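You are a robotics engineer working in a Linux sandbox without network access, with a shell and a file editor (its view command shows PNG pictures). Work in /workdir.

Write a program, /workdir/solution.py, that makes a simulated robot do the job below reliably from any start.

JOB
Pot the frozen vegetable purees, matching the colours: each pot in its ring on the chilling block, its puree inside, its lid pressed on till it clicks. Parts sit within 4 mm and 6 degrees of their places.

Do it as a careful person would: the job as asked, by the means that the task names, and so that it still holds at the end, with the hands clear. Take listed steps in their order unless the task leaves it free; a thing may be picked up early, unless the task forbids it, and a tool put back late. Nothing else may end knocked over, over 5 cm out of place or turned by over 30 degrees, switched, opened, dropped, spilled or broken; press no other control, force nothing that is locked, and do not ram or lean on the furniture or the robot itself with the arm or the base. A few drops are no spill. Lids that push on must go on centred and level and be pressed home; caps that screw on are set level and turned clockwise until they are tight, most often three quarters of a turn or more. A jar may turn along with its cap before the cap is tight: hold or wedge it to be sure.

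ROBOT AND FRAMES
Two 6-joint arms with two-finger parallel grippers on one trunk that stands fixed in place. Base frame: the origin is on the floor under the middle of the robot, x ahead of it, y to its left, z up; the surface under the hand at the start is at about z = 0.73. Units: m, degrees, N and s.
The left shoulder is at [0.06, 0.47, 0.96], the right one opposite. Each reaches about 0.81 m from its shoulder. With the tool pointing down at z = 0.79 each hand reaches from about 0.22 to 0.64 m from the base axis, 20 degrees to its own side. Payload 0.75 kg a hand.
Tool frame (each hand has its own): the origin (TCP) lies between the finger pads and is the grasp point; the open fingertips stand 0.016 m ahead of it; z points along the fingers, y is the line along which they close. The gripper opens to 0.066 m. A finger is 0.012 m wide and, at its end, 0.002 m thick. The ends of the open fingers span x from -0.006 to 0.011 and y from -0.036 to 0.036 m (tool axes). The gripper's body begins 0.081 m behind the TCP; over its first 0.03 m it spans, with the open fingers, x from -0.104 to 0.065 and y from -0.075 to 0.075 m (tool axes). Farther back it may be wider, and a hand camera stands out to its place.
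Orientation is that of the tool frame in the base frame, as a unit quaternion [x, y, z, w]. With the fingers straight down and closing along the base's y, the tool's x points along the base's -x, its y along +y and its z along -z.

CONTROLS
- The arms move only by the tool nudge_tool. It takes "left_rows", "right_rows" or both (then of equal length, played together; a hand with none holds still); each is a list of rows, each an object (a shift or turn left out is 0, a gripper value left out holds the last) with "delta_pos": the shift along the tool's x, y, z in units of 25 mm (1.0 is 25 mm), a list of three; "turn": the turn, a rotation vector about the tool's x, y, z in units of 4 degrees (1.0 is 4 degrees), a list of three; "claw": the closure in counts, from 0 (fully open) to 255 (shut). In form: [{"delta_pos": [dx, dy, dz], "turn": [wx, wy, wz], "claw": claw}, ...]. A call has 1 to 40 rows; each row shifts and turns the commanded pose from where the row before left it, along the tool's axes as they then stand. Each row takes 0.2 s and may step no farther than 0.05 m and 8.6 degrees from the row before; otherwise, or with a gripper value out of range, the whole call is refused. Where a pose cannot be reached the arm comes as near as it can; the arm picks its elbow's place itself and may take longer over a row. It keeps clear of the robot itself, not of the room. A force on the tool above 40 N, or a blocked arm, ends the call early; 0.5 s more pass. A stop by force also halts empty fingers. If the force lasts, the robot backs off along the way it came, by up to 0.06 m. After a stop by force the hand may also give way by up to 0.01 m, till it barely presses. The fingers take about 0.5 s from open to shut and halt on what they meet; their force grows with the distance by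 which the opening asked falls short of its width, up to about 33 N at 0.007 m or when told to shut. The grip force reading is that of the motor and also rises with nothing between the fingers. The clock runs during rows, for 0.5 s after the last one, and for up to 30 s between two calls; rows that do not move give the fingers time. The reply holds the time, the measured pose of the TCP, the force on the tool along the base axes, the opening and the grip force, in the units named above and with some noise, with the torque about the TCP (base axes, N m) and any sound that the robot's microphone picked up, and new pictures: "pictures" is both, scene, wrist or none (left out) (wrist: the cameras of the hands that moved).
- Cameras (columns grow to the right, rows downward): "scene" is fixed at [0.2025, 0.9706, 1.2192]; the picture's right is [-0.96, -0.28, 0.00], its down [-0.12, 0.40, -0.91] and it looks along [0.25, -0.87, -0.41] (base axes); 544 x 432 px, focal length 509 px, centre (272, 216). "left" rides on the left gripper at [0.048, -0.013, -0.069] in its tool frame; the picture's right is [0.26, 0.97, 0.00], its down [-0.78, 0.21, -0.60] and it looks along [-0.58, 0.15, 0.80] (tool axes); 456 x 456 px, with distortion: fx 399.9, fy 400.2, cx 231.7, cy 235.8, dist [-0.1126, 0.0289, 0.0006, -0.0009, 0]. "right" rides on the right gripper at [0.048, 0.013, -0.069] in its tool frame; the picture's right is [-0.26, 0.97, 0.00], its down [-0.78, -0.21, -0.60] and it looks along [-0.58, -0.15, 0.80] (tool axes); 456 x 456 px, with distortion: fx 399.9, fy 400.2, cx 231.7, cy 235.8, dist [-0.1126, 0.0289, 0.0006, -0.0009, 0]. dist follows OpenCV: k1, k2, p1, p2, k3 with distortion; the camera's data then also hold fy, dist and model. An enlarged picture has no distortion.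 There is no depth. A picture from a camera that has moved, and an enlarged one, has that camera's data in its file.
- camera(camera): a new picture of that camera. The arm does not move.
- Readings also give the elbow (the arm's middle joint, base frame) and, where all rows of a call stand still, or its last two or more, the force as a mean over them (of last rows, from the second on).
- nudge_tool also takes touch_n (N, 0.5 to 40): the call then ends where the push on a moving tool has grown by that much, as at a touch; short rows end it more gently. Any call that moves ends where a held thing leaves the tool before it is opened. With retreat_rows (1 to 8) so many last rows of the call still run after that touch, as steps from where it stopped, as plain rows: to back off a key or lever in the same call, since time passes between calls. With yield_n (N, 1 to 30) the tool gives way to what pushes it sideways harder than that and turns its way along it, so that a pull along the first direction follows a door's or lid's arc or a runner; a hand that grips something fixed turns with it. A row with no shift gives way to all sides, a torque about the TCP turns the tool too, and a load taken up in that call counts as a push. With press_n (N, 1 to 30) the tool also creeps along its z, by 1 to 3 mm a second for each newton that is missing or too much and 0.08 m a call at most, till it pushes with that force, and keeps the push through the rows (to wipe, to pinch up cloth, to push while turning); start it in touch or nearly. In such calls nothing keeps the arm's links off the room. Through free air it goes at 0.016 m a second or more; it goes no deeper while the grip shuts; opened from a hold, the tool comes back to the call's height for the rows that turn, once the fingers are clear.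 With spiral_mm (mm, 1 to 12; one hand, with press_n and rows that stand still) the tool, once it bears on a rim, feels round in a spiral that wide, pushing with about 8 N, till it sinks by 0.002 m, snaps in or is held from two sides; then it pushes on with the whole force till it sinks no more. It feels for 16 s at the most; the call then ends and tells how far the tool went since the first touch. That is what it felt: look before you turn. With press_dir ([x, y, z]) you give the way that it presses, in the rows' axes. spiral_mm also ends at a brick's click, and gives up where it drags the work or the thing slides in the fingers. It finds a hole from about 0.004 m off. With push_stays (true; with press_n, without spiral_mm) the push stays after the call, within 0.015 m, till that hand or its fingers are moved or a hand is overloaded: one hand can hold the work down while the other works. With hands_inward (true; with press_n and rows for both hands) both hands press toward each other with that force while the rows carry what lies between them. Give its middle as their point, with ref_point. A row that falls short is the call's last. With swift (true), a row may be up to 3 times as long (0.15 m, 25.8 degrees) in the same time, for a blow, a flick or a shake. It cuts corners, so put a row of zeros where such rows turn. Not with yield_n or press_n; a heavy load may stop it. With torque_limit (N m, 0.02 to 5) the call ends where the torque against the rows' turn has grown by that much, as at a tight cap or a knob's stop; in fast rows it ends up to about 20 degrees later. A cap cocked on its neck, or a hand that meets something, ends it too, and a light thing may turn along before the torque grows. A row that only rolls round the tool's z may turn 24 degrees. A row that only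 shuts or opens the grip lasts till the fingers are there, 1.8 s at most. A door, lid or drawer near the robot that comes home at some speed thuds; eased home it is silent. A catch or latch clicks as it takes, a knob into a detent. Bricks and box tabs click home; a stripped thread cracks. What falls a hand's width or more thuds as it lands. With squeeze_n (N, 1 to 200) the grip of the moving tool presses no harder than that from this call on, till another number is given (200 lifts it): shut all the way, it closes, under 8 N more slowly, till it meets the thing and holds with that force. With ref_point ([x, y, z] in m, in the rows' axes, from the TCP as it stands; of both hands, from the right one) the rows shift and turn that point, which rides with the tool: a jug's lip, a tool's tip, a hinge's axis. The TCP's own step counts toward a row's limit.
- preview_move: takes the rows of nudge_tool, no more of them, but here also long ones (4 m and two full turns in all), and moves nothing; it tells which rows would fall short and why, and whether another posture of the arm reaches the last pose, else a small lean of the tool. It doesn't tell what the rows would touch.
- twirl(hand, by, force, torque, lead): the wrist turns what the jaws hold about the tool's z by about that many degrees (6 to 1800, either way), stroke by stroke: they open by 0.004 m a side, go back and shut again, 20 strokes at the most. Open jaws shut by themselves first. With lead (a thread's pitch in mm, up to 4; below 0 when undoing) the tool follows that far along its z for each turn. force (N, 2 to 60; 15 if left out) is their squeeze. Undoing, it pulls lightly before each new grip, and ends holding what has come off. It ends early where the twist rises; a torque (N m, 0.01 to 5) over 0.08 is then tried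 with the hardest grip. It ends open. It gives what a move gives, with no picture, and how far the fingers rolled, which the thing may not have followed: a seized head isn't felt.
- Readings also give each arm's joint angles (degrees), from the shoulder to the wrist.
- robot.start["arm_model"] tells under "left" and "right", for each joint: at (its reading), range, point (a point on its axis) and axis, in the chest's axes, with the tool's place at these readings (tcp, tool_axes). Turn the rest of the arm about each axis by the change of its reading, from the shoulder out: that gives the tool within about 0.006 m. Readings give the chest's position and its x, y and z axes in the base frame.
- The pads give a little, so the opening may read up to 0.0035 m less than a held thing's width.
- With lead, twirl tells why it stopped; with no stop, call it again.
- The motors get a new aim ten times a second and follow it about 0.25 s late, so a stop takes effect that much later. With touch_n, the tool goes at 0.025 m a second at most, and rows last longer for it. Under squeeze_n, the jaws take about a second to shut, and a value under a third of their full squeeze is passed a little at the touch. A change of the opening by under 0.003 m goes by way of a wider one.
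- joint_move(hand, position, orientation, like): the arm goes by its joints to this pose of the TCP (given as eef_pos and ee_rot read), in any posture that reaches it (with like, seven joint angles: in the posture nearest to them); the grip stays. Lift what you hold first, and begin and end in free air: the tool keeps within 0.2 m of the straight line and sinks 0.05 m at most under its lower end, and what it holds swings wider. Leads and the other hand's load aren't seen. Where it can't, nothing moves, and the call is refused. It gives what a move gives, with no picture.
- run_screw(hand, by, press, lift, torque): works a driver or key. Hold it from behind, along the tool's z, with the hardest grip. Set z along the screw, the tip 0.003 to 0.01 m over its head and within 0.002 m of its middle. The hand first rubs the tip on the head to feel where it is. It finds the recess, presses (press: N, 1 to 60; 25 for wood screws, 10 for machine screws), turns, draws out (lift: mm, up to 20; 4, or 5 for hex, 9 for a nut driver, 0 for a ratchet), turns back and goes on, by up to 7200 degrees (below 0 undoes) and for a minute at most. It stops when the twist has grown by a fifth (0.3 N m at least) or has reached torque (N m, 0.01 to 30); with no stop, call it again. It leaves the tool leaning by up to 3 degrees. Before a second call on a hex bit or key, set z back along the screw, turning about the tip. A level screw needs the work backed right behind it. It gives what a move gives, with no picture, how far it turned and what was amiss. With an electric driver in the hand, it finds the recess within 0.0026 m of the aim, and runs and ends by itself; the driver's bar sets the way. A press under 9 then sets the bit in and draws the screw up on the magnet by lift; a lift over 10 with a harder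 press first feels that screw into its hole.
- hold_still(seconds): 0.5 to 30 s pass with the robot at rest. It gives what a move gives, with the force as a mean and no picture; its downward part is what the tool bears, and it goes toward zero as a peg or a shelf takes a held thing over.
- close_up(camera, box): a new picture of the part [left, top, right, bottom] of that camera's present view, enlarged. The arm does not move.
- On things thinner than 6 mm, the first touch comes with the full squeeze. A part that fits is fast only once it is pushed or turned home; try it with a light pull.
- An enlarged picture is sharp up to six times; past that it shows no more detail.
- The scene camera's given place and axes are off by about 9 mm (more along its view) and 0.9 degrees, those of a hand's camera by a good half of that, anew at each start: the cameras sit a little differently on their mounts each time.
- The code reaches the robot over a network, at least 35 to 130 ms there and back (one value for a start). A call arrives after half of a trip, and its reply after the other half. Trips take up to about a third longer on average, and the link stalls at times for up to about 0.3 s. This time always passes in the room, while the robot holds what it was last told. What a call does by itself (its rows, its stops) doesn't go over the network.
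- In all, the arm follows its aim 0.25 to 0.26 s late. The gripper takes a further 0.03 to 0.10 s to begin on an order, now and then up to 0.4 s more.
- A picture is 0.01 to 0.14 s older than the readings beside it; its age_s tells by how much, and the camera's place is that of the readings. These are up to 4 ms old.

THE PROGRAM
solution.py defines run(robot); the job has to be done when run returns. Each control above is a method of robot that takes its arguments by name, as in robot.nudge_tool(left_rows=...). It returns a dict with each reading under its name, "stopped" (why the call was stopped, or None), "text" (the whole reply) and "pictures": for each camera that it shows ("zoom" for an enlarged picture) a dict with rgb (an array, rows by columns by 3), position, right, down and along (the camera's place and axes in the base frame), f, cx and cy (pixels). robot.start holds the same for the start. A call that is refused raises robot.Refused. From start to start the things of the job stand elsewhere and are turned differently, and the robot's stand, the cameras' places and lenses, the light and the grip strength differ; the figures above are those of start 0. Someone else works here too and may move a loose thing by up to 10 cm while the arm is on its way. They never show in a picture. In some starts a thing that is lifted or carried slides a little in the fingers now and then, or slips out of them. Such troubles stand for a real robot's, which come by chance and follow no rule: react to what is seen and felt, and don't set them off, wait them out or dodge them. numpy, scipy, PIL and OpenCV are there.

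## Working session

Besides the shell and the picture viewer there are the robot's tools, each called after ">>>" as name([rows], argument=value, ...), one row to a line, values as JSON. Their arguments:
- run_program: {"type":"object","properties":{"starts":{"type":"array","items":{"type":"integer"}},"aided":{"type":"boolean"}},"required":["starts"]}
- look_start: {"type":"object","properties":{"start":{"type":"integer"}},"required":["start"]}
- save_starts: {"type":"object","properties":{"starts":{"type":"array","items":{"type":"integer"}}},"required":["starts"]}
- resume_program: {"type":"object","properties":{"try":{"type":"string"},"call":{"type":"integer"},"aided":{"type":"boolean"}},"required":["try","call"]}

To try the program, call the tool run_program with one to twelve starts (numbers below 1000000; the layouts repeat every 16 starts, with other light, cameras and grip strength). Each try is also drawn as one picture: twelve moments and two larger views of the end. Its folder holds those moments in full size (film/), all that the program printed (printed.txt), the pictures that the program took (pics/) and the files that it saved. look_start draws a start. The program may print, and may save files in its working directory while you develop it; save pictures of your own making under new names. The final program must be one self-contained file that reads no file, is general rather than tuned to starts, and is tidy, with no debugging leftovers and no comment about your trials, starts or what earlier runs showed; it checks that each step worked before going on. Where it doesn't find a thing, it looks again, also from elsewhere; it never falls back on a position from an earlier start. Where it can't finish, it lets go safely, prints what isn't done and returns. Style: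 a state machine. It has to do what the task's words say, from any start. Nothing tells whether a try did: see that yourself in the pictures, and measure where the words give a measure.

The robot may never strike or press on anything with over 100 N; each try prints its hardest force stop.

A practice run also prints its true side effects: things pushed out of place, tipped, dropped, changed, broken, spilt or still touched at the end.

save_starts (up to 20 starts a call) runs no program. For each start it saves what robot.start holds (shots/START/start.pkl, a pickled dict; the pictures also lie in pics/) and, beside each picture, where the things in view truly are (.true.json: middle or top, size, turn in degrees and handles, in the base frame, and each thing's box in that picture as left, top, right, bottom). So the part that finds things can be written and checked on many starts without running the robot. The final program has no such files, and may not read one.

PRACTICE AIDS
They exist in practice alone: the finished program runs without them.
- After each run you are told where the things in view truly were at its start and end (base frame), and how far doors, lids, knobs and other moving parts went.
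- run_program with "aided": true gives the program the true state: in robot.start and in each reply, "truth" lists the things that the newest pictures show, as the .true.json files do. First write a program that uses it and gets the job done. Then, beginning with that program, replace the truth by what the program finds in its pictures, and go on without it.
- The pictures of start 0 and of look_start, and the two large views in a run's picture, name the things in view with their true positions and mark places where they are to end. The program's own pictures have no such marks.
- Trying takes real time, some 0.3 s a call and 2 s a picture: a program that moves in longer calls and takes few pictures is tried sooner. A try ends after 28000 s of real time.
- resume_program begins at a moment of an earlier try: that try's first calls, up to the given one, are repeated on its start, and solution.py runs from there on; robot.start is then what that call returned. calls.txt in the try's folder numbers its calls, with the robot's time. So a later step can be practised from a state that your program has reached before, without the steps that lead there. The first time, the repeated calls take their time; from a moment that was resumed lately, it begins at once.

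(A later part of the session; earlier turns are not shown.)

```bash
cd /workdir; ls; ls src dev runs; wc -l src/*; cat build.sh; cat src/a_base.py
```

```text
__pycache__
build.sh
dev
m.py
mos.py
pics
runs
shots
solution.py
src
start0
tab.py
v
dev:
__pycache__
blk.py
cal1.pkl
cal2.pkl
cal3.pkl
cal4.pkl
cal5.pkl
cal6.pkl
cal7.pkl
cal8.pkl
cover.py
dyn.py
dyn2.py
dyn3.py
emod.py
exp.py
fing.py
fric.py
hand.py
kin.py
lib.py
logs.py
mounts.pkl
off.py
pnp.py
poses0.pkl
rec.py
replay.py
rows.pkl
sol011.py
stiff.py
t_aim.py
t_bad.py
t_blk.py
t_cam.py
t_card.py
t_far.py
t_feat.py
t_floor.py
t_hand.py
t_hand2.py
t_map.py
t_parts.py
t_plan.py
t_plan2.py
t_polar.py
t_press.py
t_roll.py
t_rule.py
t_shape.py
t_surv.py
t_wall.py
x0.pkl
x_dyn.py
x_grasp.py
x_jit.py
x_prev.py
x_roll.py
x_survey.py

runs:
002_start1
003_start0
004_start0
005_start2
005_start4
005_start8
006_start0
007_start0
008_start1
008_start2
008_start3
008_start4
008_start5
008_start6
008_start7
008_start8
009_start8
010_start8
011_start4
012_start4
013_start4
013_start8
014_start0
014_start4
014_start7
014_start8

src:
a_base.py
b_view.py
c_scene.py
d_hand.py
e_bench.py
f_plan.py
g_job.py
  278 src/a_base.py
  209 src/b_view.py
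  280 src/c_scene.py
  246 src/d_hand.py
  137 src/e_bench.py
  160 src/f_plan.py
  378 src/g_job.py
 1688 total
#!/bin/bash
# build.sh            -> final file;  build.sh dev [extra.py] -> with recording (and another run())
cd /workdir; cat src/[a-z]_*.py > dev/lib.py
cp dev/lib.py solution.py; echo "def note(*a): pass" >> dev/lib.py
if [ "$1" = dev ]; then
  [ -n "$2" ] && cat "$2" >> solution.py
  cat dev/rec.py | sed 1d >> solution.py; echo "run = recorded(run)" >> solution.py
fi
python3 -m py_compile solution.py
"""Pots six frozen purees: each pot in its ring, its puree inside, its lid pressed on.

The hands work leaning outward with their cameras on top, so that each camera looks down between
its fingers. Every part is found and measured as a solid of revolution fitted to picture edges.
A part that no single arm can both fetch and deliver is set down between the arms and taken anew.
Units are metres and radians; poses are (position, rotation matrix) pairs in the base frame.
"""
from collections import Counter, defaultdict
from contextlib import suppress
from copy import copy
from dataclasses import dataclass, field, replace
from enum import Enum, auto
from itertools import product

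import cv2
import numpy as np
from scipy.optimize import linear_sum_assignment
from scipy.spatial.transform import Rotation

DEG = np.pi / 180
UP = np.array([0.0, 0.0, 1.0])

# ---------------------------------------------------------------- the work

TABLE_Z = 0.730
BOARD_Z = 0.739
BOARDS = [(np.array([0.533, y]), np.array([0.142, 0.140])) for y in (0.305, -0.305)]  # middle and half size
WALL_Y = -0.632
CARD_FOOT_X, CARD_HALF_WIDTH, CARD_LEAN = 0.683, 0.215, 27 * DEG
BLOCK_Z = 0.750
BLOCK_HALF = np.array([0.125, 0.085])
RING_CENTRES = np.array([[x, y, 0.0] for y in (0.0421, -0.0421) for x in (0.0823, 0.0, -0.0823)])
RING_OUTER, RING_INNER = 0.0345, 0.0276
COLOURS = ("red", "green", "orange", "purple", "white", "yellow")  # in the instruction card's order
HUES = {"red": 0.0, "orange": 23.0, "yellow": 47.0, "green": 100.0, "purple": 288.0}


@dataclass(frozen=True)
class Shape:
    """A solid of revolution; heights on it count from its underside."""
    name: str
    radius: float
    height: float
    profile: tuple      # (radius, height) of the circles whose hull it is, from the bottom up
    mark: tuple         # (radius, height) of the circle that shows on its top, if any
    floor: tuple        # the same for the circle that shows through that one, if it is hollow
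    grip_height: float  # where the lowest corner of the fingertips goes
    entry_z: float      # z of its underside where it enters its seat,
    release_z: float    # where it is let go,
    seat_z: float       # and where it then rests
    tolerance: float    # how far off its seat it may be when it enters


POT = Shape("pot", 0.0255, 0.044, ((0.0235, 0.0), (0.0255, 0.003), (0.0255, 0.0425), (0.0245, 0.044)),
            mark=(0.02235, 0.044), floor=(0.0224, 0.003),
            grip_height=0.028, entry_z=0.750, release_z=0.736, seat_z=0.736, tolerance=0.0011)
PUREE = Shape("puree", 0.0192, 0.031, ((0.017, 0.0), (0.0192, 0.005), (0.0192, 0.030), (0.0189, 0.031)),
              mark=(0.0189, 0.031), floor=(),
              grip_height=0.021, entry_z=0.780, release_z=0.763, seat_z=0.739, tolerance=0.0015)
LID = Shape("lid", 0.0287, 0.0155, ((0.0287, 0.0), (0.0287, 0.013), (0.027, 0.0155)),
            mark=(), floor=(),
            grip_height=0.005, entry_z=0.780, release_z=0.784, seat_z=0.770, tolerance=0.0007)
SHAPES = (POT, PUREE, LID)
FILLED_POT = replace(POT, floor=())

# ---------------------------------------------------------------- the robot

SHOULDERS = {"left": np.array([0.06, 0.47, 0.96]), "right": np.array([0.06, -0.47, 0.96])}
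UPPER_ARM, FOREARM, HAND_LENGTH, ELBOW_BEND = 0.3059, 0.300, 0.1998, 11.31 * DEG
FULL_OPENING = 0.066
# The edge of one finger as its camera sees it, in tool axes, with y counted from the pad.
FINGER_EDGE = np.array([[0.0144, 0.0171, -0.0189], [0.0075, 0.0016, 0.016], [0.0075, 0.0, 0.016],
                        [-0.0025, 0.0, 0.016], [-0.0185, 0.0044, -0.0289]])
FINGER_ROOT = np.array([[x, y, -0.050] for x in (0.028, -0.027) for y in (0.007, 0.028)])
FINGER_CORNER = np.array([-0.0025, 0.0, 0.016])
# Points on the open hand, in tool axes, each with the room it needs around it.
HAND_HULL = np.array([[x, side * y, z, room] for side in (1, -1) for xs, ys, z, room in (
    ((-0.005, 0.008), (0.035,), 0.016, 0.001),              # fingertips
    ((-0.012, 0.012), (0.036, 0.044), -0.006, 0.003),       # fingers
    ((-0.019, 0.015), (0.038, 0.051), -0.028, 0.003),
    ((-0.028, 0.028), (0.040, 0.061), -0.050, 0.005),
    ((-0.024, 0.033), (0.015, 0.045, 0.076), -0.075, 0.008),  # rail
    ((-0.104, -0.08, -0.055), (0.007, 0.022), -0.097, 0.010),  # housing
    ((-0.114,), (0.007, 0.022), -0.122, 0.010),
    ((0.066,), (0.022,), -0.075, 0.010),                    # camera
    ((-0.045, 0.045), (0.035,), -0.200, 0.010),             # wrist
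) for x in xs for y in ys])
PLATFORM_X, PLATFORM_Z = 0.19, 0.85


# ---------------------------------------------------------------- geometry

def unit(v):
    return v / np.linalg.norm(v, axis=-1, keepdims=True)


def rotation(vector):
    return cv2.Rodrigues(np.array(vector, float))[0]


def rotation_vector(matrix):
    return Rotation.from_matrix(matrix).as_rotvec()


def about_y(a):
    c, s = np.cos(a), np.sin(a)
    return np.array([[c, 0, s], [0, 1, 0], [-s, 0, c]])


def about_z(a):
    c, s = np.cos(a), np.sin(a)
    return np.array([[c, -s, 0], [s, c, 0], [0, 0, 1]])


def angle_between(a, b):
    return np.arctan2(np.linalg.norm(np.cross(a, b)), np.dot(a, b))


def swing(a, b):
    """The shortest rotation that takes direction a to direction b."""
    normal = np.cross(a, b)
    return rotation(normal / max(np.linalg.norm(normal), 1e-9) * angle_between(a, b))


def circle(radius, height=0.0, count=72):
    a = np.linspace(0, 2 * np.pi, count, endpoint=False)
    return np.column_stack([radius * np.cos(a), radius * np.sin(a), np.full(count, height)])


def flat_distance(a, b):
    return float(np.hypot(a[0] - b[0], a[1] - b[1]))


def raised(pose, rise, direction=UP):
    return pose[0] + rise * direction, pose[1]


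def leaning(heading, lean):
    """Tool axes for fingers that point down and, by `lean`, toward `heading`, with the camera on top."""
    return about_z(heading) @ about_y(-lean) @ np.diag([1.0, -1.0, -1.0])


def box_distance(points, middle, half):
    """How far points lie outside a level rectangle; below zero inside it."""
    beyond = np.abs(points[..., :2] - middle) - half
    return np.linalg.norm(np.maximum(beyond, 0), axis=-1) + np.minimum(beyond.max(axis=-1), 0)


def ground_under(place):
    return BOARD_Z if min(box_distance(place, *board) for board in BOARDS) < 0 else TABLE_Z


def card_distance(points):
    """How far points lie in front of the instruction card, or beside it."""
    ahead = CARD_FOOT_X + (points[..., 2] - TABLE_Z) * np.tan(CARD_LEAN) - points[..., 0]
    return np.maximum(ahead * np.cos(CARD_LEAN), np.abs(points[..., 1]) - CARD_HALF_WIDTH)


def wall_distance(points):
    return points[..., 1] - WALL_Y


def hull_at(pose):
    return HAND_HULL[:, :3] @ pose[1].T + pose[0]


# ---------------------------------------------------------------- kinematics

def bearing(side, point):
    offset = point - SHOULDERS[side]
    return np.arctan2(offset[1], offset[0])


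def chain(side, q):
    """The six joint axes, a point on each, and the tool's pose, at joint angles q."""
    waist = about_z(q[0])
    shoulder = SHOULDERS[side]
    elbow = shoulder + waist @ about_y(q[1] + ELBOW_BEND) @ UP * UPPER_ARM
    forearm = waist @ about_y(q[1] + q[2])
    wrist = elbow + forearm[:, 2] * FOREARM
    rolled = forearm @ about_z(q[3])
    tool = rolled @ about_y(q[4]) @ about_z(q[5])
    axes = np.array([UP, waist[:, 1], waist[:, 1], forearm[:, 2], rolled[:, 1], tool[:, 2]])
    return axes, np.array([shoulder, shoulder, elbow, wrist, wrist, wrist]), (wrist + HAND_LENGTH * tool[:, 2], tool)


def forward(side, q):
    return chain(side, q)[2]


def jacobian(side, q):
    axes, points, (tcp, _) = chain(side, q)
    return np.vstack([np.cross(axes, tcp - points).T, axes.T])


def arm_angles(out, up):
    """Shoulder and elbow angles that put the wrist so far out from and above the shoulder."""
    bend = np.arccos(np.clip((out ** 2 + up ** 2 - UPPER_ARM ** 2 - FOREARM ** 2) / (2 * UPPER_ARM * FOREARM), -1, 1))
    rise = np.arctan2(out, up) - np.arctan2(FOREARM * np.sin(bend), UPPER_ARM + FOREARM * np.cos(bend))
    return rise - ELBOW_BEND, bend + ELBOW_BEND


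def inverse(side, pose):
    """Joint angles for a pose; beyond reach, the arm is stretched toward it."""
    position, tool = pose
    wrist = position - HAND_LENGTH * tool[:, 2] - SHOULDERS[side]
    waist = np.arctan2(wrist[1], wrist[0])
    shoulder, elbow = arm_angles(np.hypot(wrist[0], wrist[1]), wrist[2])
    m = (about_z(waist) @ about_y(shoulder + elbow)).T @ tool
    return np.array([waist, shoulder, elbow, np.arctan2(m[1, 2], m[0, 2]),
                     np.arccos(np.clip(m[2, 2], -1, 1)), np.arctan2(m[2, 1], -m[2, 0])])


class Calibration:
    """Running estimate of where the block stands and of how both arms' readings differ from the truth.

    Each arm's error is linear in joint offsets, joint sag, and offsets of its hand and its base.
    """
    TERMS = 22
    UNMODELLED = np.diag(np.r_[[0.0004] * 3, [0.15 * DEG] * 3, [1e-6] * 3] ** 2)

    def __init__(self):
        self.forget()

    def forget(self):
        self.state = np.zeros(2 * self.TERMS + 3)
        self.spread = np.eye(len(self.state))

    @property
    def block(self):
        return self.state[-3:]

    def release_block(self, guess):
        """Forgets the block's place and starts again from a rough (x, y, yaw)."""
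        self.state[-3:] = guess
        self.spread[-3:], self.spread[:, -3:] = 0, 0
        self.spread[-3:, -3:] = np.diag([0.03 ** 2, 0.03 ** 2, (10 * DEG) ** 2])

    def loosen_block(self):
        """Allows for the block having been nudged."""
        self.spread[-3:, -3:] += np.diag([0.0006 ** 2, 0.0006 ** 2, (0.2 * DEG) ** 2])

    def sensitivity(self, side, reading):
        """The map from the state to the hand's shift, the hand's turn and the block's place."""
        position, tool = reading
        joints = jacobian(side, inverse(side, reading))
        eye, zero = np.eye(3), np.zeros((3, 3))
        terms = np.hstack([joints * [0.012, 0.012, 0.012, 0.035, 0.035, 0.035], (joints * joints[2])[:, 1:5] * 0.02,
                           np.vstack([tool * 0.002, zero]), np.vstack([zero, tool * 0.015]),
                           np.vstack([eye * 0.003, zero]),
                           np.vstack([np.cross(eye, position - SHOULDERS[side]).T, eye]) * 0.006])
        matrix = np.zeros((9, len(self.state)))
        first = 0 if side == "left" else self.TERMS
        matrix[:6, first:first + self.TERMS] = terms
        matrix[6:, -3:] = eye
        return matrix

    def expect(self, side, reading):
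        matrix = self.sensitivity(side, reading)
        return matrix @ self.state, matrix @ self.spread @ matrix.T + self.UNMODELLED

    def absorb(self, side, reading, fitted, fitted_spread):
        """Takes in a picture's fit that began from `expect`."""
        expected, spread = self.expect(side, reading)
        gain = np.linalg.solve(spread, self.sensitivity(side, reading) @ self.spread).T
        self.state = self.state + gain @ (fitted - expected)
        self.spread = self.spread - gain @ (spread - fitted_spread) @ gain.T

    def true_pose(self, side, reading):
        error = self.sensitivity(side, reading) @ self.state
        return reading[0] + error[:3], rotation(error[3:6]) @ reading[1]

    def reading_for(self, side, pose, rounds=3):
        reading = pose
        for _ in range(rounds):
            error = self.sensitivity(side, reading) @ self.state
            reading = pose[0] - error[:3], rotation(-error[3:6]) @ pose[1]
        return reading
```

```bash
cd /workdir; cat src/b_view.py src/c_scene.py
```

```text
# ---------------------------------------------------------------- pictures

class Lens:
    """Turns one camera's pictures into pinhole pictures."""
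    MARGIN = 20

    def __init__(self, picture):
        height, width = picture["rgb"].shape[:2]
        given = np.array([[picture["f"], 0, picture["cx"]], [0, picture.get("fy", picture["f"]), picture["cy"]], [0, 0, 1]])
        self.matrix = given + [[0, 0, self.MARGIN], [0, 0, self.MARGIN], [0, 0, 0]]
        size = (width + 2 * self.MARGIN, height + 2 * self.MARGIN)
        distortion = np.array(picture.get("dist", np.zeros(5)), float)
        self.maps = cv2.initUndistortRectifyMap(given, distortion, None, self.matrix, size, cv2.CV_32FC1)
        u, v = self.maps
        self.valid = ((u > 2) & (u < width - 3) & (v > 2) & (v < height - 3)).astype(np.uint8)

    def straighten(self, rgb):
        return cv2.remap(np.asarray(rgb, np.float32), *self.maps, cv2.INTER_LINEAR, borderMode=cv2.BORDER_REPLICATE)

    def pixels(self, points):
        """Pixels of points given in camera axes."""
        depth = np.maximum(points[..., 2:], 0.002)
        return points[..., :2] / depth * np.diag(self.matrix)[:2] + self.matrix[:2, 2]


def sample(image, pixels, interpolation=cv2.INTER_LINEAR):
    grid = np.asarray(pixels, np.float32)
    if grid.ndim == 2:
        return sample(image, grid[:, None], interpolation)[:, 0]
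    return cv2.remap(image, grid, None, interpolation, borderMode=cv2.BORDER_CONSTANT)


def opponent(rgb):
    """Brightness and two colour differences, the latter stressed since shadows hardly change them."""
    return cv2.transform(rgb, np.array([[0.33, 0.34, 0.33], [1.0, -1.0, 0.0], [0.5, 0.5, -1.0]], np.float32))


def finger_points(points, opening):
    """Points of one finger, for both fingers."""
    shifted = points + [0, opening / 2, 0]
    return shifted, shifted * [1, -1, 1]


class View:
    """A hand camera's picture, where it was taken from, and which of its pixels nothing hides."""

    def __init__(self, rgb, lens, mount, side, reading, pose, opening):
        self.lens, self.mount, self.side, self.reading, self.opening = lens, mount, side, reading, opening
        self.rgb = cv2.GaussianBlur(lens.straighten(rgb), (0, 0), 0.7)
        self.channels = opponent(self.rgb)
        self.set_pose(pose)
        self.clear = lens.valid.copy()
        for finger in finger_points(np.vstack([FINGER_EDGE, FINGER_ROOT]), opening):
            self.hide(finger @ pose[1].T + pose[0])
        steps = np.linalg.norm(self.channels[::3, 1:] - self.channels[::3, :-1], axis=2)
        self.grain = max(float(np.median(steps[self.clear[::3, 1:] > 0])), 0.5)

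    def set_pose(self, pose):
        self.pose = pose
        self.eye, self.axes = pose[0] + pose[1] @ self.mount[0], pose[1] @ self.mount[1]

    def pixels(self, points):
        return self.lens.pixels((points - self.eye) @ self.axes)

    def hide(self, points, margin=3):
        """Marks the convex body with these corners as being in the way."""
        ahead = points[(points - self.eye) @ self.axes[:, 2] > 0.002]
        if len(ahead) >= 3:
            hull = cv2.convexHull(np.clip(self.pixels(ahead), -2e4, 2e4).round().astype(np.int32))
            cv2.fillConvexPoly(self.clear, hull, 0)
            cv2.polylines(self.clear, [hull], True, 0, 2 * margin)

    def without(self, bodies):
        """A copy in which these convex bodies are hidden as well."""
        other = copy(self)
        other.clear = self.clear.copy()
        for points in bodies:
            other.hide(points)
        return other

    def shows(self, pixels):
        return sample(self.clear, pixels, cv2.INTER_NEAREST) > 0

    def colours(self, points):
        pixels = self.pixels(points)
        return sample(self.rgb, pixels)[self.shows(pixels)]

    def edges(self, pixels, normals, reach):
        """Offset along each normal of the clearest edge within `reach` pixels, and its strength in grains."""
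        offsets = np.arange(-reach - 1.0, reach + 1.01, 0.5)
        along = normals[:, ::-1] * [1, -1]
        line = pixels[:, None] + offsets[None, :, None] * normals[:, None]
        profile = sum(sample(self.channels, line + shift * along[:, None]) for shift in (-1.5, 0, 1.5)) / 3
        slope = np.linalg.norm(profile[:, 2:] - profile[:, :-2], axis=2)
        inner = slope[:, 1:-1]
        peaks = (inner >= slope[:, :-2]) & (inner > slope[:, 2:]) & self.shows(line[:, 2:-2])
        best = np.argmax(peaks * inner / (1 + (offsets[2:-2] / reach) ** 2), axis=1)
        rows = np.arange(len(best))
        before, top, after = slope[rows, best], slope[rows, best + 1], slope[rows, best + 2]
        found = offsets[best + 2] + 0.25 * (before - after) / np.minimum(before - 2 * top + after, -1e-6)
        return np.clip(found, -reach, reach), peaks[rows, best] * top / self.grain


@dataclass
class Fit:
    values: np.ndarray
    spread: np.ndarray
    support: dict   # per curve: the share of its visible points that lie on an edge
    seen: dict      # per curve: the share of its points that are visible


def fit_edges(views, curves, placement, prior, spread, reaches, start=None):
    """Adjusts parameters until a body's curves lie on picture edges.

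    `placement(view, values)` gives the body's (rotation, shift) into camera axes, and
    `curves(view, rotation, shift)` its visible curves by name, each as (points, tangents) in body axes.
    """
    values = np.array(prior if start is None else start, float)
    stiffness = np.linalg.inv(spread)
    steps = np.eye(len(values)) * 1e-5
    information, support, seen = stiffness, {}, {}

    def pixels_at(view, trial, points):
        turn, shift = placement(view, trial)
        return view.lens.pixels(points @ turn.T + shift)

    for reach in reaches:
        rows, gaps, weights, tally = [], [], [], {}
        for view in views:
            named = curves(view, *placement(view, values))
            names = np.concatenate([[name] * len(points) for name, (points, _) in named.items()])
            points, tangents = (np.vstack(part) for part in zip(*named.values()))
            pixels = pixels_at(view, values, points)
            visible = view.shows(pixels)
            on_edge = np.zeros(len(points), bool)
            if visible.any():
                points, tangents, pixels = points[visible], tangents[visible], pixels[visible]
                normals = unit(pixels_at(view, values, points + 1e-5 * tangents) - pixels + 1e-12)[:, ::-1] * [1, -1]
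                gap, strength = view.edges(pixels, normals, reach)
                rows.append(np.column_stack([((pixels_at(view, values + step, points) - pixels) * normals).sum(1) / 1e-5
                                             for step in steps]))
                gaps.append(gap)
                weights.append(strength ** 2 / (strength ** 2 + 4.0))
                on_edge[visible] = (strength > 1.5) & (np.abs(gap) < reach / 2)
            for name in named:
                mine = names == name
                tally[name] = tally.get(name, 0) + np.array([mine.sum(), visible[mine].sum(), on_edge[mine].sum()])
        support = {name: hits / max(shown, 1) for name, (_, shown, hits) in tally.items()}
        seen = {name: shown / max(total, 1) for name, (total, shown, _) in tally.items()}
        if not rows:
            break
        slope, gap, weight = np.vstack(rows), np.concatenate(gaps), np.concatenate(weights)
        change = np.zeros(len(values))
        for width in (0.5, 0.3, 0.2):
            trust = weight / (1 + ((gap - slope @ change) / max(width * reach, 0.5)) ** 2)
            information = stiffness + slope.T @ (slope * trust[:, None])
            change = np.linalg.solve(information, slope.T @ (trust * gap) + stiffness @ (prior - values))
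        values = values + change
    return Fit(values, np.linalg.inv(information), support, seen)


def polyline(corners, spacing):
    """Points and tangents along straight pieces, sparing the corners."""
    points, tangents = [], []
    for a, b in zip(corners[:-1], corners[1:]):
        count = int(np.linalg.norm(b - a) / spacing)
        points.append(a + np.outer((np.arange(count) + 0.5) / max(count, 1), b - a))
        tangents.append(np.tile(unit(b - a), (count, 1)))
    return np.vstack(points), np.vstack(tangents)


def round_curve(radius, height, count=72):
    points = circle(radius, height, count)
    return points, unit(np.cross(UP, points))


def locate_camera(views, given):
    """The camera's true mount, from the outline of the fingers in pictures taken at one opening."""
    fingers = [polyline(edge, 0.0012) for edge in finger_points(FINGER_EDGE, views[0].opening)]
    points, tangents = (np.vstack(part) for part in zip(*fingers))
    lens = views[0].lens
    bare = [copy(view) for view in views]
    for view in bare:
        view.clear = lens.valid
    pixels = lens.pixels((points - given[0]) @ given[1])
    outward = unit(lens.pixels((points + 1e-5 * tangents - given[0]) @ given[1]) - pixels)[:, ::-1] * [1, -1]
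    outward[len(points) // 2:] *= -1
    outward *= -np.sign(outward[len(points) // 2 - 1, 0])
    light = cv2.GaussianBlur(np.log(np.mean([view.rgb.max(2) for view in views], axis=0) + 15), (0, 0), 2)
    across, deep = np.arange(-0.016, 0.0161, 0.001), np.arange(-0.030, 0.0301, 0.002)
    best = (-np.inf, None)
    for depth in deep:
        shifts = np.array(list(product(across, across, [depth])))
        trial = lens.pixels(((points - given[0]) @ given[1])[None] - shifts[:, None])
        outside, inside = trial + 4 * outward, trial - 4 * outward
        shown = sample(lens.valid, outside, cv2.INTER_NEAREST) * sample(lens.valid, inside, cv2.INTER_NEAREST)
        score = (np.clip(sample(light, outside) - sample(light, inside), -0.6, 0.6) * shown).sum(1)
        if score.max() > best[0]:
            best = score.max(), given[1] @ shifts[score.argmax()]

    def placement(_, values):
        axes = rotation(values[3:]) @ given[1]
        return axes.T, -axes.T @ (given[0] + values[:3])

    fit = fit_edges(bare, lambda *_: {"fingers": (points, tangents)}, placement, np.zeros(6),
                    np.diag([0.01 ** 2] * 3 + [(0.3 * DEG) ** 2] * 3), (8, 5, 3, 2, 2), np.r_[best[1], 0, 0, 0])
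    return (given[0] + fit.values[:3], rotation(fit.values[3:]) @ given[1]), fit.support["fingers"]


# ---------------------------------------------------------------- the parts

@dataclass(eq=False)
class Part:
    shape: Shape
    middle: np.ndarray
    axis: np.ndarray = field(default_factory=UP.copy)
    colour: str = ""

    @property
    def name(self):
        return f"{self.colour} {self.shape.name}"

    @property
    def foot(self):
        return self.middle - self.axis * self.shape.height / 2

    @property
    def top(self):
        return self.middle + self.axis * self.shape.height / 2

    @property
    def tilt(self):
        return angle_between(self.axis, UP)

    def points(self, local):
        return local @ swing(UP, self.axis).T + self.foot

    def body(self, margin=0.0):
        radius = self.shape.radius + margin
        return self.points(np.vstack([circle(radius, -margin, 24), circle(radius, self.shape.height + margin, 24)]))

    def moved(self, pose):
        """The part as a frame with this pose carries it."""
        return replace(self, middle=pose[0] + pose[1] @ self.middle, axis=pose[1] @ self.axis)

    def relative_to(self, pose):
        return self.moved((-pose[1].T @ pose[0], pose[1].T))


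def shape_curves(shape, eye):
    """A shape's outline and the marks on its top, as seen from a place in its own frame."""
    distance, azimuth = np.hypot(eye[0], eye[1]), np.arctan2(eye[1], eye[0])
    corners = np.array([(0.0, 0.0), *shape.profile, (0.0, shape.profile[-1][1])])
    normals = np.diff(corners, axis=0)[:, ::-1] * [1, -1]
    out = circle(1.0) @ eye
    facing = (out[:, None] - corners[:-1, 0]) * normals[:, 0] + (eye[2] - corners[:-1, 1]) * normals[:, 1] > 0
    pieces = []
    for k, (radius, height) in enumerate(shape.profile):
        points, tangents = round_curve(radius, height)
        on_outline = facing[:, k] != facing[:, k + 1]
        pieces.append((points[on_outline], tangents[on_outline]))
    if distance > shape.radius:
        low, high = (f(height for radius, height in shape.profile if radius == shape.radius) for f in (min, max))
        steepness = distance / np.linalg.norm(eye)
        for sign in (1, -1):
            side = about_z(azimuth + sign * np.arccos(shape.radius / distance))[:, 0] * shape.radius
            pieces.append(polyline([side + UP * low, side + UP * high], 0.002 / steepness))
    curves = {"outline": tuple(np.vstack(part) for part in zip(*pieces))}
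    if shape.mark and eye[2] > shape.height + 0.2 * distance:
        curves["mark"] = round_curve(*shape.mark)
        if shape.floor:
            points, tangents = round_curve(*shape.floor)
            at_mouth = points + (eye - points) * (shape.height - shape.floor[1]) / (eye[2] - shape.floor[1])
            in_sight = np.hypot(at_mouth[:, 0], at_mouth[:, 1]) < shape.mark[0] - 0.0015
            if in_sight.sum() > 12:
                curves["floor"] = points[in_sight], tangents[in_sight]
    return curves


@dataclass
class Sighting:
    part: Part
    fit: Fit
    merit: float = 0.0        # its quality times the roundness of its top
    costs: np.ndarray = None  # how badly each of COLOURS suits it

    @property
    def quality(self):
        """How convincingly the shape shows in the picture, from 0 to 1."""
        support, seen = self.fit.support, self.fit.seen
        inner = np.mean([support[name] for name in ("mark", "floor") if seen.get(name, 0) > 0.3] or [1.0])
        weight = 0.25 if self.part.shape is PUREE else 0.65
        return support["outline"] * (1 - weight + weight * inner) * min(1.0, 0.4 + seen["outline"])


FINE_REACHES = (0.002, 0.0015, 0.001, 0.001, 0.0007)


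def fit_part(view, guess, shift_spread, tilt_spread, reaches):
    """The part near `guess` that best explains a picture; `reaches` are lengths on the part."""
    frame = swing(UP, guess.axis)

    def part_at(values):
        return frame @ rotation([values[3], values[4], 0.0]), guess.middle + values[:3]

    def placement(_, values):
        turn, middle = part_at(values)
        return view.axes.T @ turn, view.axes.T @ (middle - turn[:, 2] * guess.shape.height / 2 - view.eye)

    scale = view.lens.matrix[0, 0] / np.linalg.norm(guess.top - view.eye)
    spread = np.diag(np.array([shift_spread] * 3 + [tilt_spread] * 2) ** 2)
    fit = fit_edges([view], lambda _, turn, shift: shape_curves(guess.shape, -turn.T @ shift), placement,
                    np.zeros(5), spread, [max(2, round(reach * scale)) for reach in reaches])
    turn, middle = part_at(fit.values)
    return Sighting(replace(guess, middle=middle, axis=turn[:, 2]), fit)


def match_part(view, guess):
    """Fits a part whose top is roughly known: as it is guessed or, if that does poorly, tipped in any direction."""
    best = fit_part(view, guess, 0.006, (2.0 if guess.shape.floor else 0.5) * DEG, FINE_REACHES)
    to_beat = best.quality + 0.06
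    for direction in circle(1.0, count=6):
        if to_beat > 0.97:
            break
        axis = swing(UP, guess.axis) @ rotation(direction * 13 * DEG) @ UP
        tipped = replace(best.part, middle=best.part.top - axis * guess.shape.height / 2, axis=axis)
        trial = fit_part(view, tipped, 0.006, 6 * DEG, (0.003,) + FINE_REACHES)
        if trial.quality > to_beat:
            best, to_beat = trial, trial.quality
    return best


def tint(colours):
    """Hue in degrees and saturation of the more vivid of these pixels; glare and shade count little."""
    chroma = colours.max(1) - colours.min(1)
    vividness = chroma / (colours.max(1) + 25)
    mean = colours[vividness >= np.quantile(vividness, 0.6)].mean(0)
    hue, saturation, _ = cv2.cvtColor(mean.astype(np.float32)[None, None], cv2.COLOR_RGB2HSV)[0, 0]
    return float(hue), float(saturation)


def colour_costs(colours):
    """How badly each of COLOURS suits these pixels."""
    hue, saturation = tint(colours)
    costs = []
    for colour in COLOURS:
        if colour == "white":
            warmth = np.cos((hue - 40) * DEG) > 0.7
            costs.append((max(saturation - 0.2 * warmth, 0) / 0.12) ** 2)
        else:
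            miss = (hue - HUES[colour] + 180) % 360 - 180
            width, least = (30, 0.3) if colour in ("green", "purple") else (9, 0.55)
            costs.append((miss / width) ** 2 + (max(least - saturation, 0) / 0.15) ** 2)
    return np.minimum(costs, 25)


def skin(view, part):
    """Colours of the pixels that show the part."""
    shape = part.shape
    radii = (shape.radius - 0.0015, shape.mark[0] - 0.002) if shape.floor else shape.radius * np.array([0.3, 0.6, 0.8, 0.9])
    return view.colours(part.points(np.vstack([circle(radius, shape.height, 36) for radius in radii])))


class Plan:
    """A picture redrawn as a level plane seen from above, for finding circles."""
    PIXEL = 0.001

    def __init__(self, view, height, middle=None, reach=None):
        if middle is None:
            drop = view.eye[2] - height
            middle, reach = view.eye + view.axes[:, 2] * drop / max(-view.axes[2, 2], 0.5), min(0.04 + 0.75 * drop, 0.3)
        self.height, self.corner = height, middle[:2] - reach
        count = int(2 * reach / self.PIXEL)
        pixels = view.pixels(self.places(np.moveaxis(np.indices((count, count)), 0, -1)))
        self.shown = cv2.erode(view.shows(pixels).astype(np.float32), np.ones((5, 5)))
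        image = cv2.GaussianBlur(sample(view.channels, pixels), (0, 0), 0.8)
        along_x, along_y = (cv2.Sobel(image, cv2.CV_32F, *order, scale=0.125) for order in ((0, 1), (1, 0)))
        weight = self.shown / ((along_x ** 2 + along_y ** 2).sum(2) + (1.5 * view.grain) ** 2)
        self.field = (along_x ** 2 - along_y ** 2).sum(2) * weight, 2 * (along_x * along_y).sum(2) * weight

    def places(self, cells):
        flat = self.corner + cells * self.PIXEL
        return np.concatenate([flat, np.full(flat.shape[:-1] + (1,), self.height)], axis=-1)

    def circles(self, radius, width=0.001):
        """For each cell, how well edges follow a circle around it, from -1 to 1."""
        half = int((radius + 3 * width) / self.PIXEL)
        x, y = (np.indices((2 * half + 1,) * 2) - half) * self.PIXEL
        ring = np.exp(-0.5 * ((np.hypot(x, y) - radius) / width) ** 2).astype(np.float32)
        ring /= ring.sum()
        double = 2 * np.arctan2(y, x)
        match = sum(cv2.filter2D(part, -1, ring * wave(double).astype(np.float32), borderType=cv2.BORDER_CONSTANT)
                    for part, wave in zip(self.field, (np.cos, np.sin)))
        return match / np.maximum(cv2.filter2D(self.shown, -1, ring, borderType=cv2.BORDER_CONSTANT), 0.7)

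    def peaks(self, score, least, apart):
        """The places where a score is highest, each with that score, best first."""
        crest = cv2.dilate(score, np.ones((2 * int(apart / self.PIXEL) + 1,) * 2))
        cells = np.argwhere((score >= crest) & (score > least))
        return sorted(zip(self.places(cells), score[tuple(cells.T)]), key=lambda peak: -peak[1])


def spot_parts(view, ground_z, possible):
    """Everything in a picture that looks like a part standing or leaning at a `possible` place."""
    plan = Plan(view, ground_z + 0.03)
    sightings = []
    for shape, allowance in ((POT, 1.3), (LID, 1.0), (PUREE, 0.9)):  # a pot's fit has the most edges to miss
        scale = (view.eye[2] - plan.height) / (view.eye[2] - ground_z - shape.height)
        for place, roundness in plan.peaks(plan.circles(shape.radius * scale, 0.0012), 0.6, 0.015):
            middle = view.eye + (place - view.eye) / scale - UP * shape.height / 2
            if not possible(middle):
                continue
            sighting = match_part(view, Part(shape, middle))
            merit, colours = allowance * roundness * sighting.quality, skin(view, sighting.part)
            if merit > 0.48 and len(colours) > 30 and abs(sighting.part.foot[2] - ground_z) < 0.016:
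                sightings.append(replace(sighting, merit=merit, costs=colour_costs(colours)))
    return sightings


def one_each(sightings):
    """Merges the sightings of each thing into one of the shape that they speak for most."""
    groups = []
    for sighting in sorted(sightings, key=lambda s: -s.merit):
        group = next((g for g in groups if flat_distance(g[0].part.middle, sighting.part.middle) < 0.035), None)
        if group:
            group.append(sighting)
        else:
            groups.append([sighting])
    merged = []
    for group in groups:
        alike = max(([s for s in group if s.part.shape is shape] for shape in SHAPES),
                    key=lambda some: sum(s.merit ** 3 for s in some))
        merged.append(replace(alike[0], costs=np.average([s.costs for s in alike], 0, [s.merit ** 3 for s in alike])))
    return merged


def find_part(view, guess, within, may_tip=True, least=0.5):
    """The best sighting of a part whose top is within some distance of the guess's, if there is a fair one."""
    shape = guess.shape
    plan = Plan(view, guess.top[2], guess.top, within + shape.radius + 0.006)
    score = plan.circles(shape.radius, 0.0012)
    if shape.name == POT.name:
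        score = (score + plan.circles(shape.mark[0], 0.0012)) / 2
    places = [place for place, _ in plan.peaks(score, 0.3, 0.002) if flat_distance(place, guess.top) < within]
    best = None
    for place in [*places[:3], guess.top]:
        start = replace(guess, middle=guess.middle + place - guess.top)
        sighting = match_part(view, start) if may_tip else fit_part(view, start, 0.004, 0.5 * DEG, FINE_REACHES)
        if best is None or sighting.quality > best.quality:
            best = sighting
        if best.quality > 0.85:
            break
    return best if best and best.quality > least else None


# ---------------------------------------------------------------- the block

def on_block(block, points):
    return points @ about_z(block[2]).T + [block[0], block[1], BLOCK_Z]


def spot_block(view):
    """A rough (x, y, yaw) of the block in this picture, and how well its six rings show."""
    plan = Plan(view, BLOCK_Z)
    rings = cv2.dilate(plan.circles(RING_OUTER, 0.0015) + plan.circles(RING_INNER, 0.0015), np.ones((5, 5)))[::2, ::2]
    padded, count = np.pad(rings, 50), len(rings)
    best = (-np.inf, None)
    for yaw in np.arange(0, 180, 1.5) * DEG:
        cells = 50 + np.round(RING_CENTRES @ about_z(yaw).T / (2 * plan.PIXEL)).astype(int)
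        total = sum(padded[i:i + count, j:j + count] for i, j, _ in cells) / 12
        if total.max() > best[0]:
            best = total.max(), np.r_[plan.places(2 * np.array(np.unravel_index(total.argmax(), total.shape)))[:2], yaw]
    return best[1], best[0]


def fit_block(view, expected, spread, reaches, start=None):
    """Fits the error of the hand's reading and the block's place, as Calibration orders them."""
    rings = [(points + centre, tangents) for centre in RING_CENTRES
             for points, tangents in (round_curve(RING_OUTER, 0.0, 36), round_curve(RING_INNER, 0.0, 36))]
    curves = {"rings": tuple(np.vstack(part) for part in zip(*rings))}

    def placement(_, values):
        position, tool = view.reading[0] + values[:3], rotation(values[3:6]) @ view.reading[1]
        eye, axes = position + tool @ view.mount[0], tool @ view.mount[1]
        return axes.T @ about_z(values[8]), axes.T @ (on_block(values[6:], np.zeros(3)) - eye)

    return fit_edges([view], lambda *_: curves, placement, expected, spread, reaches, start)
```

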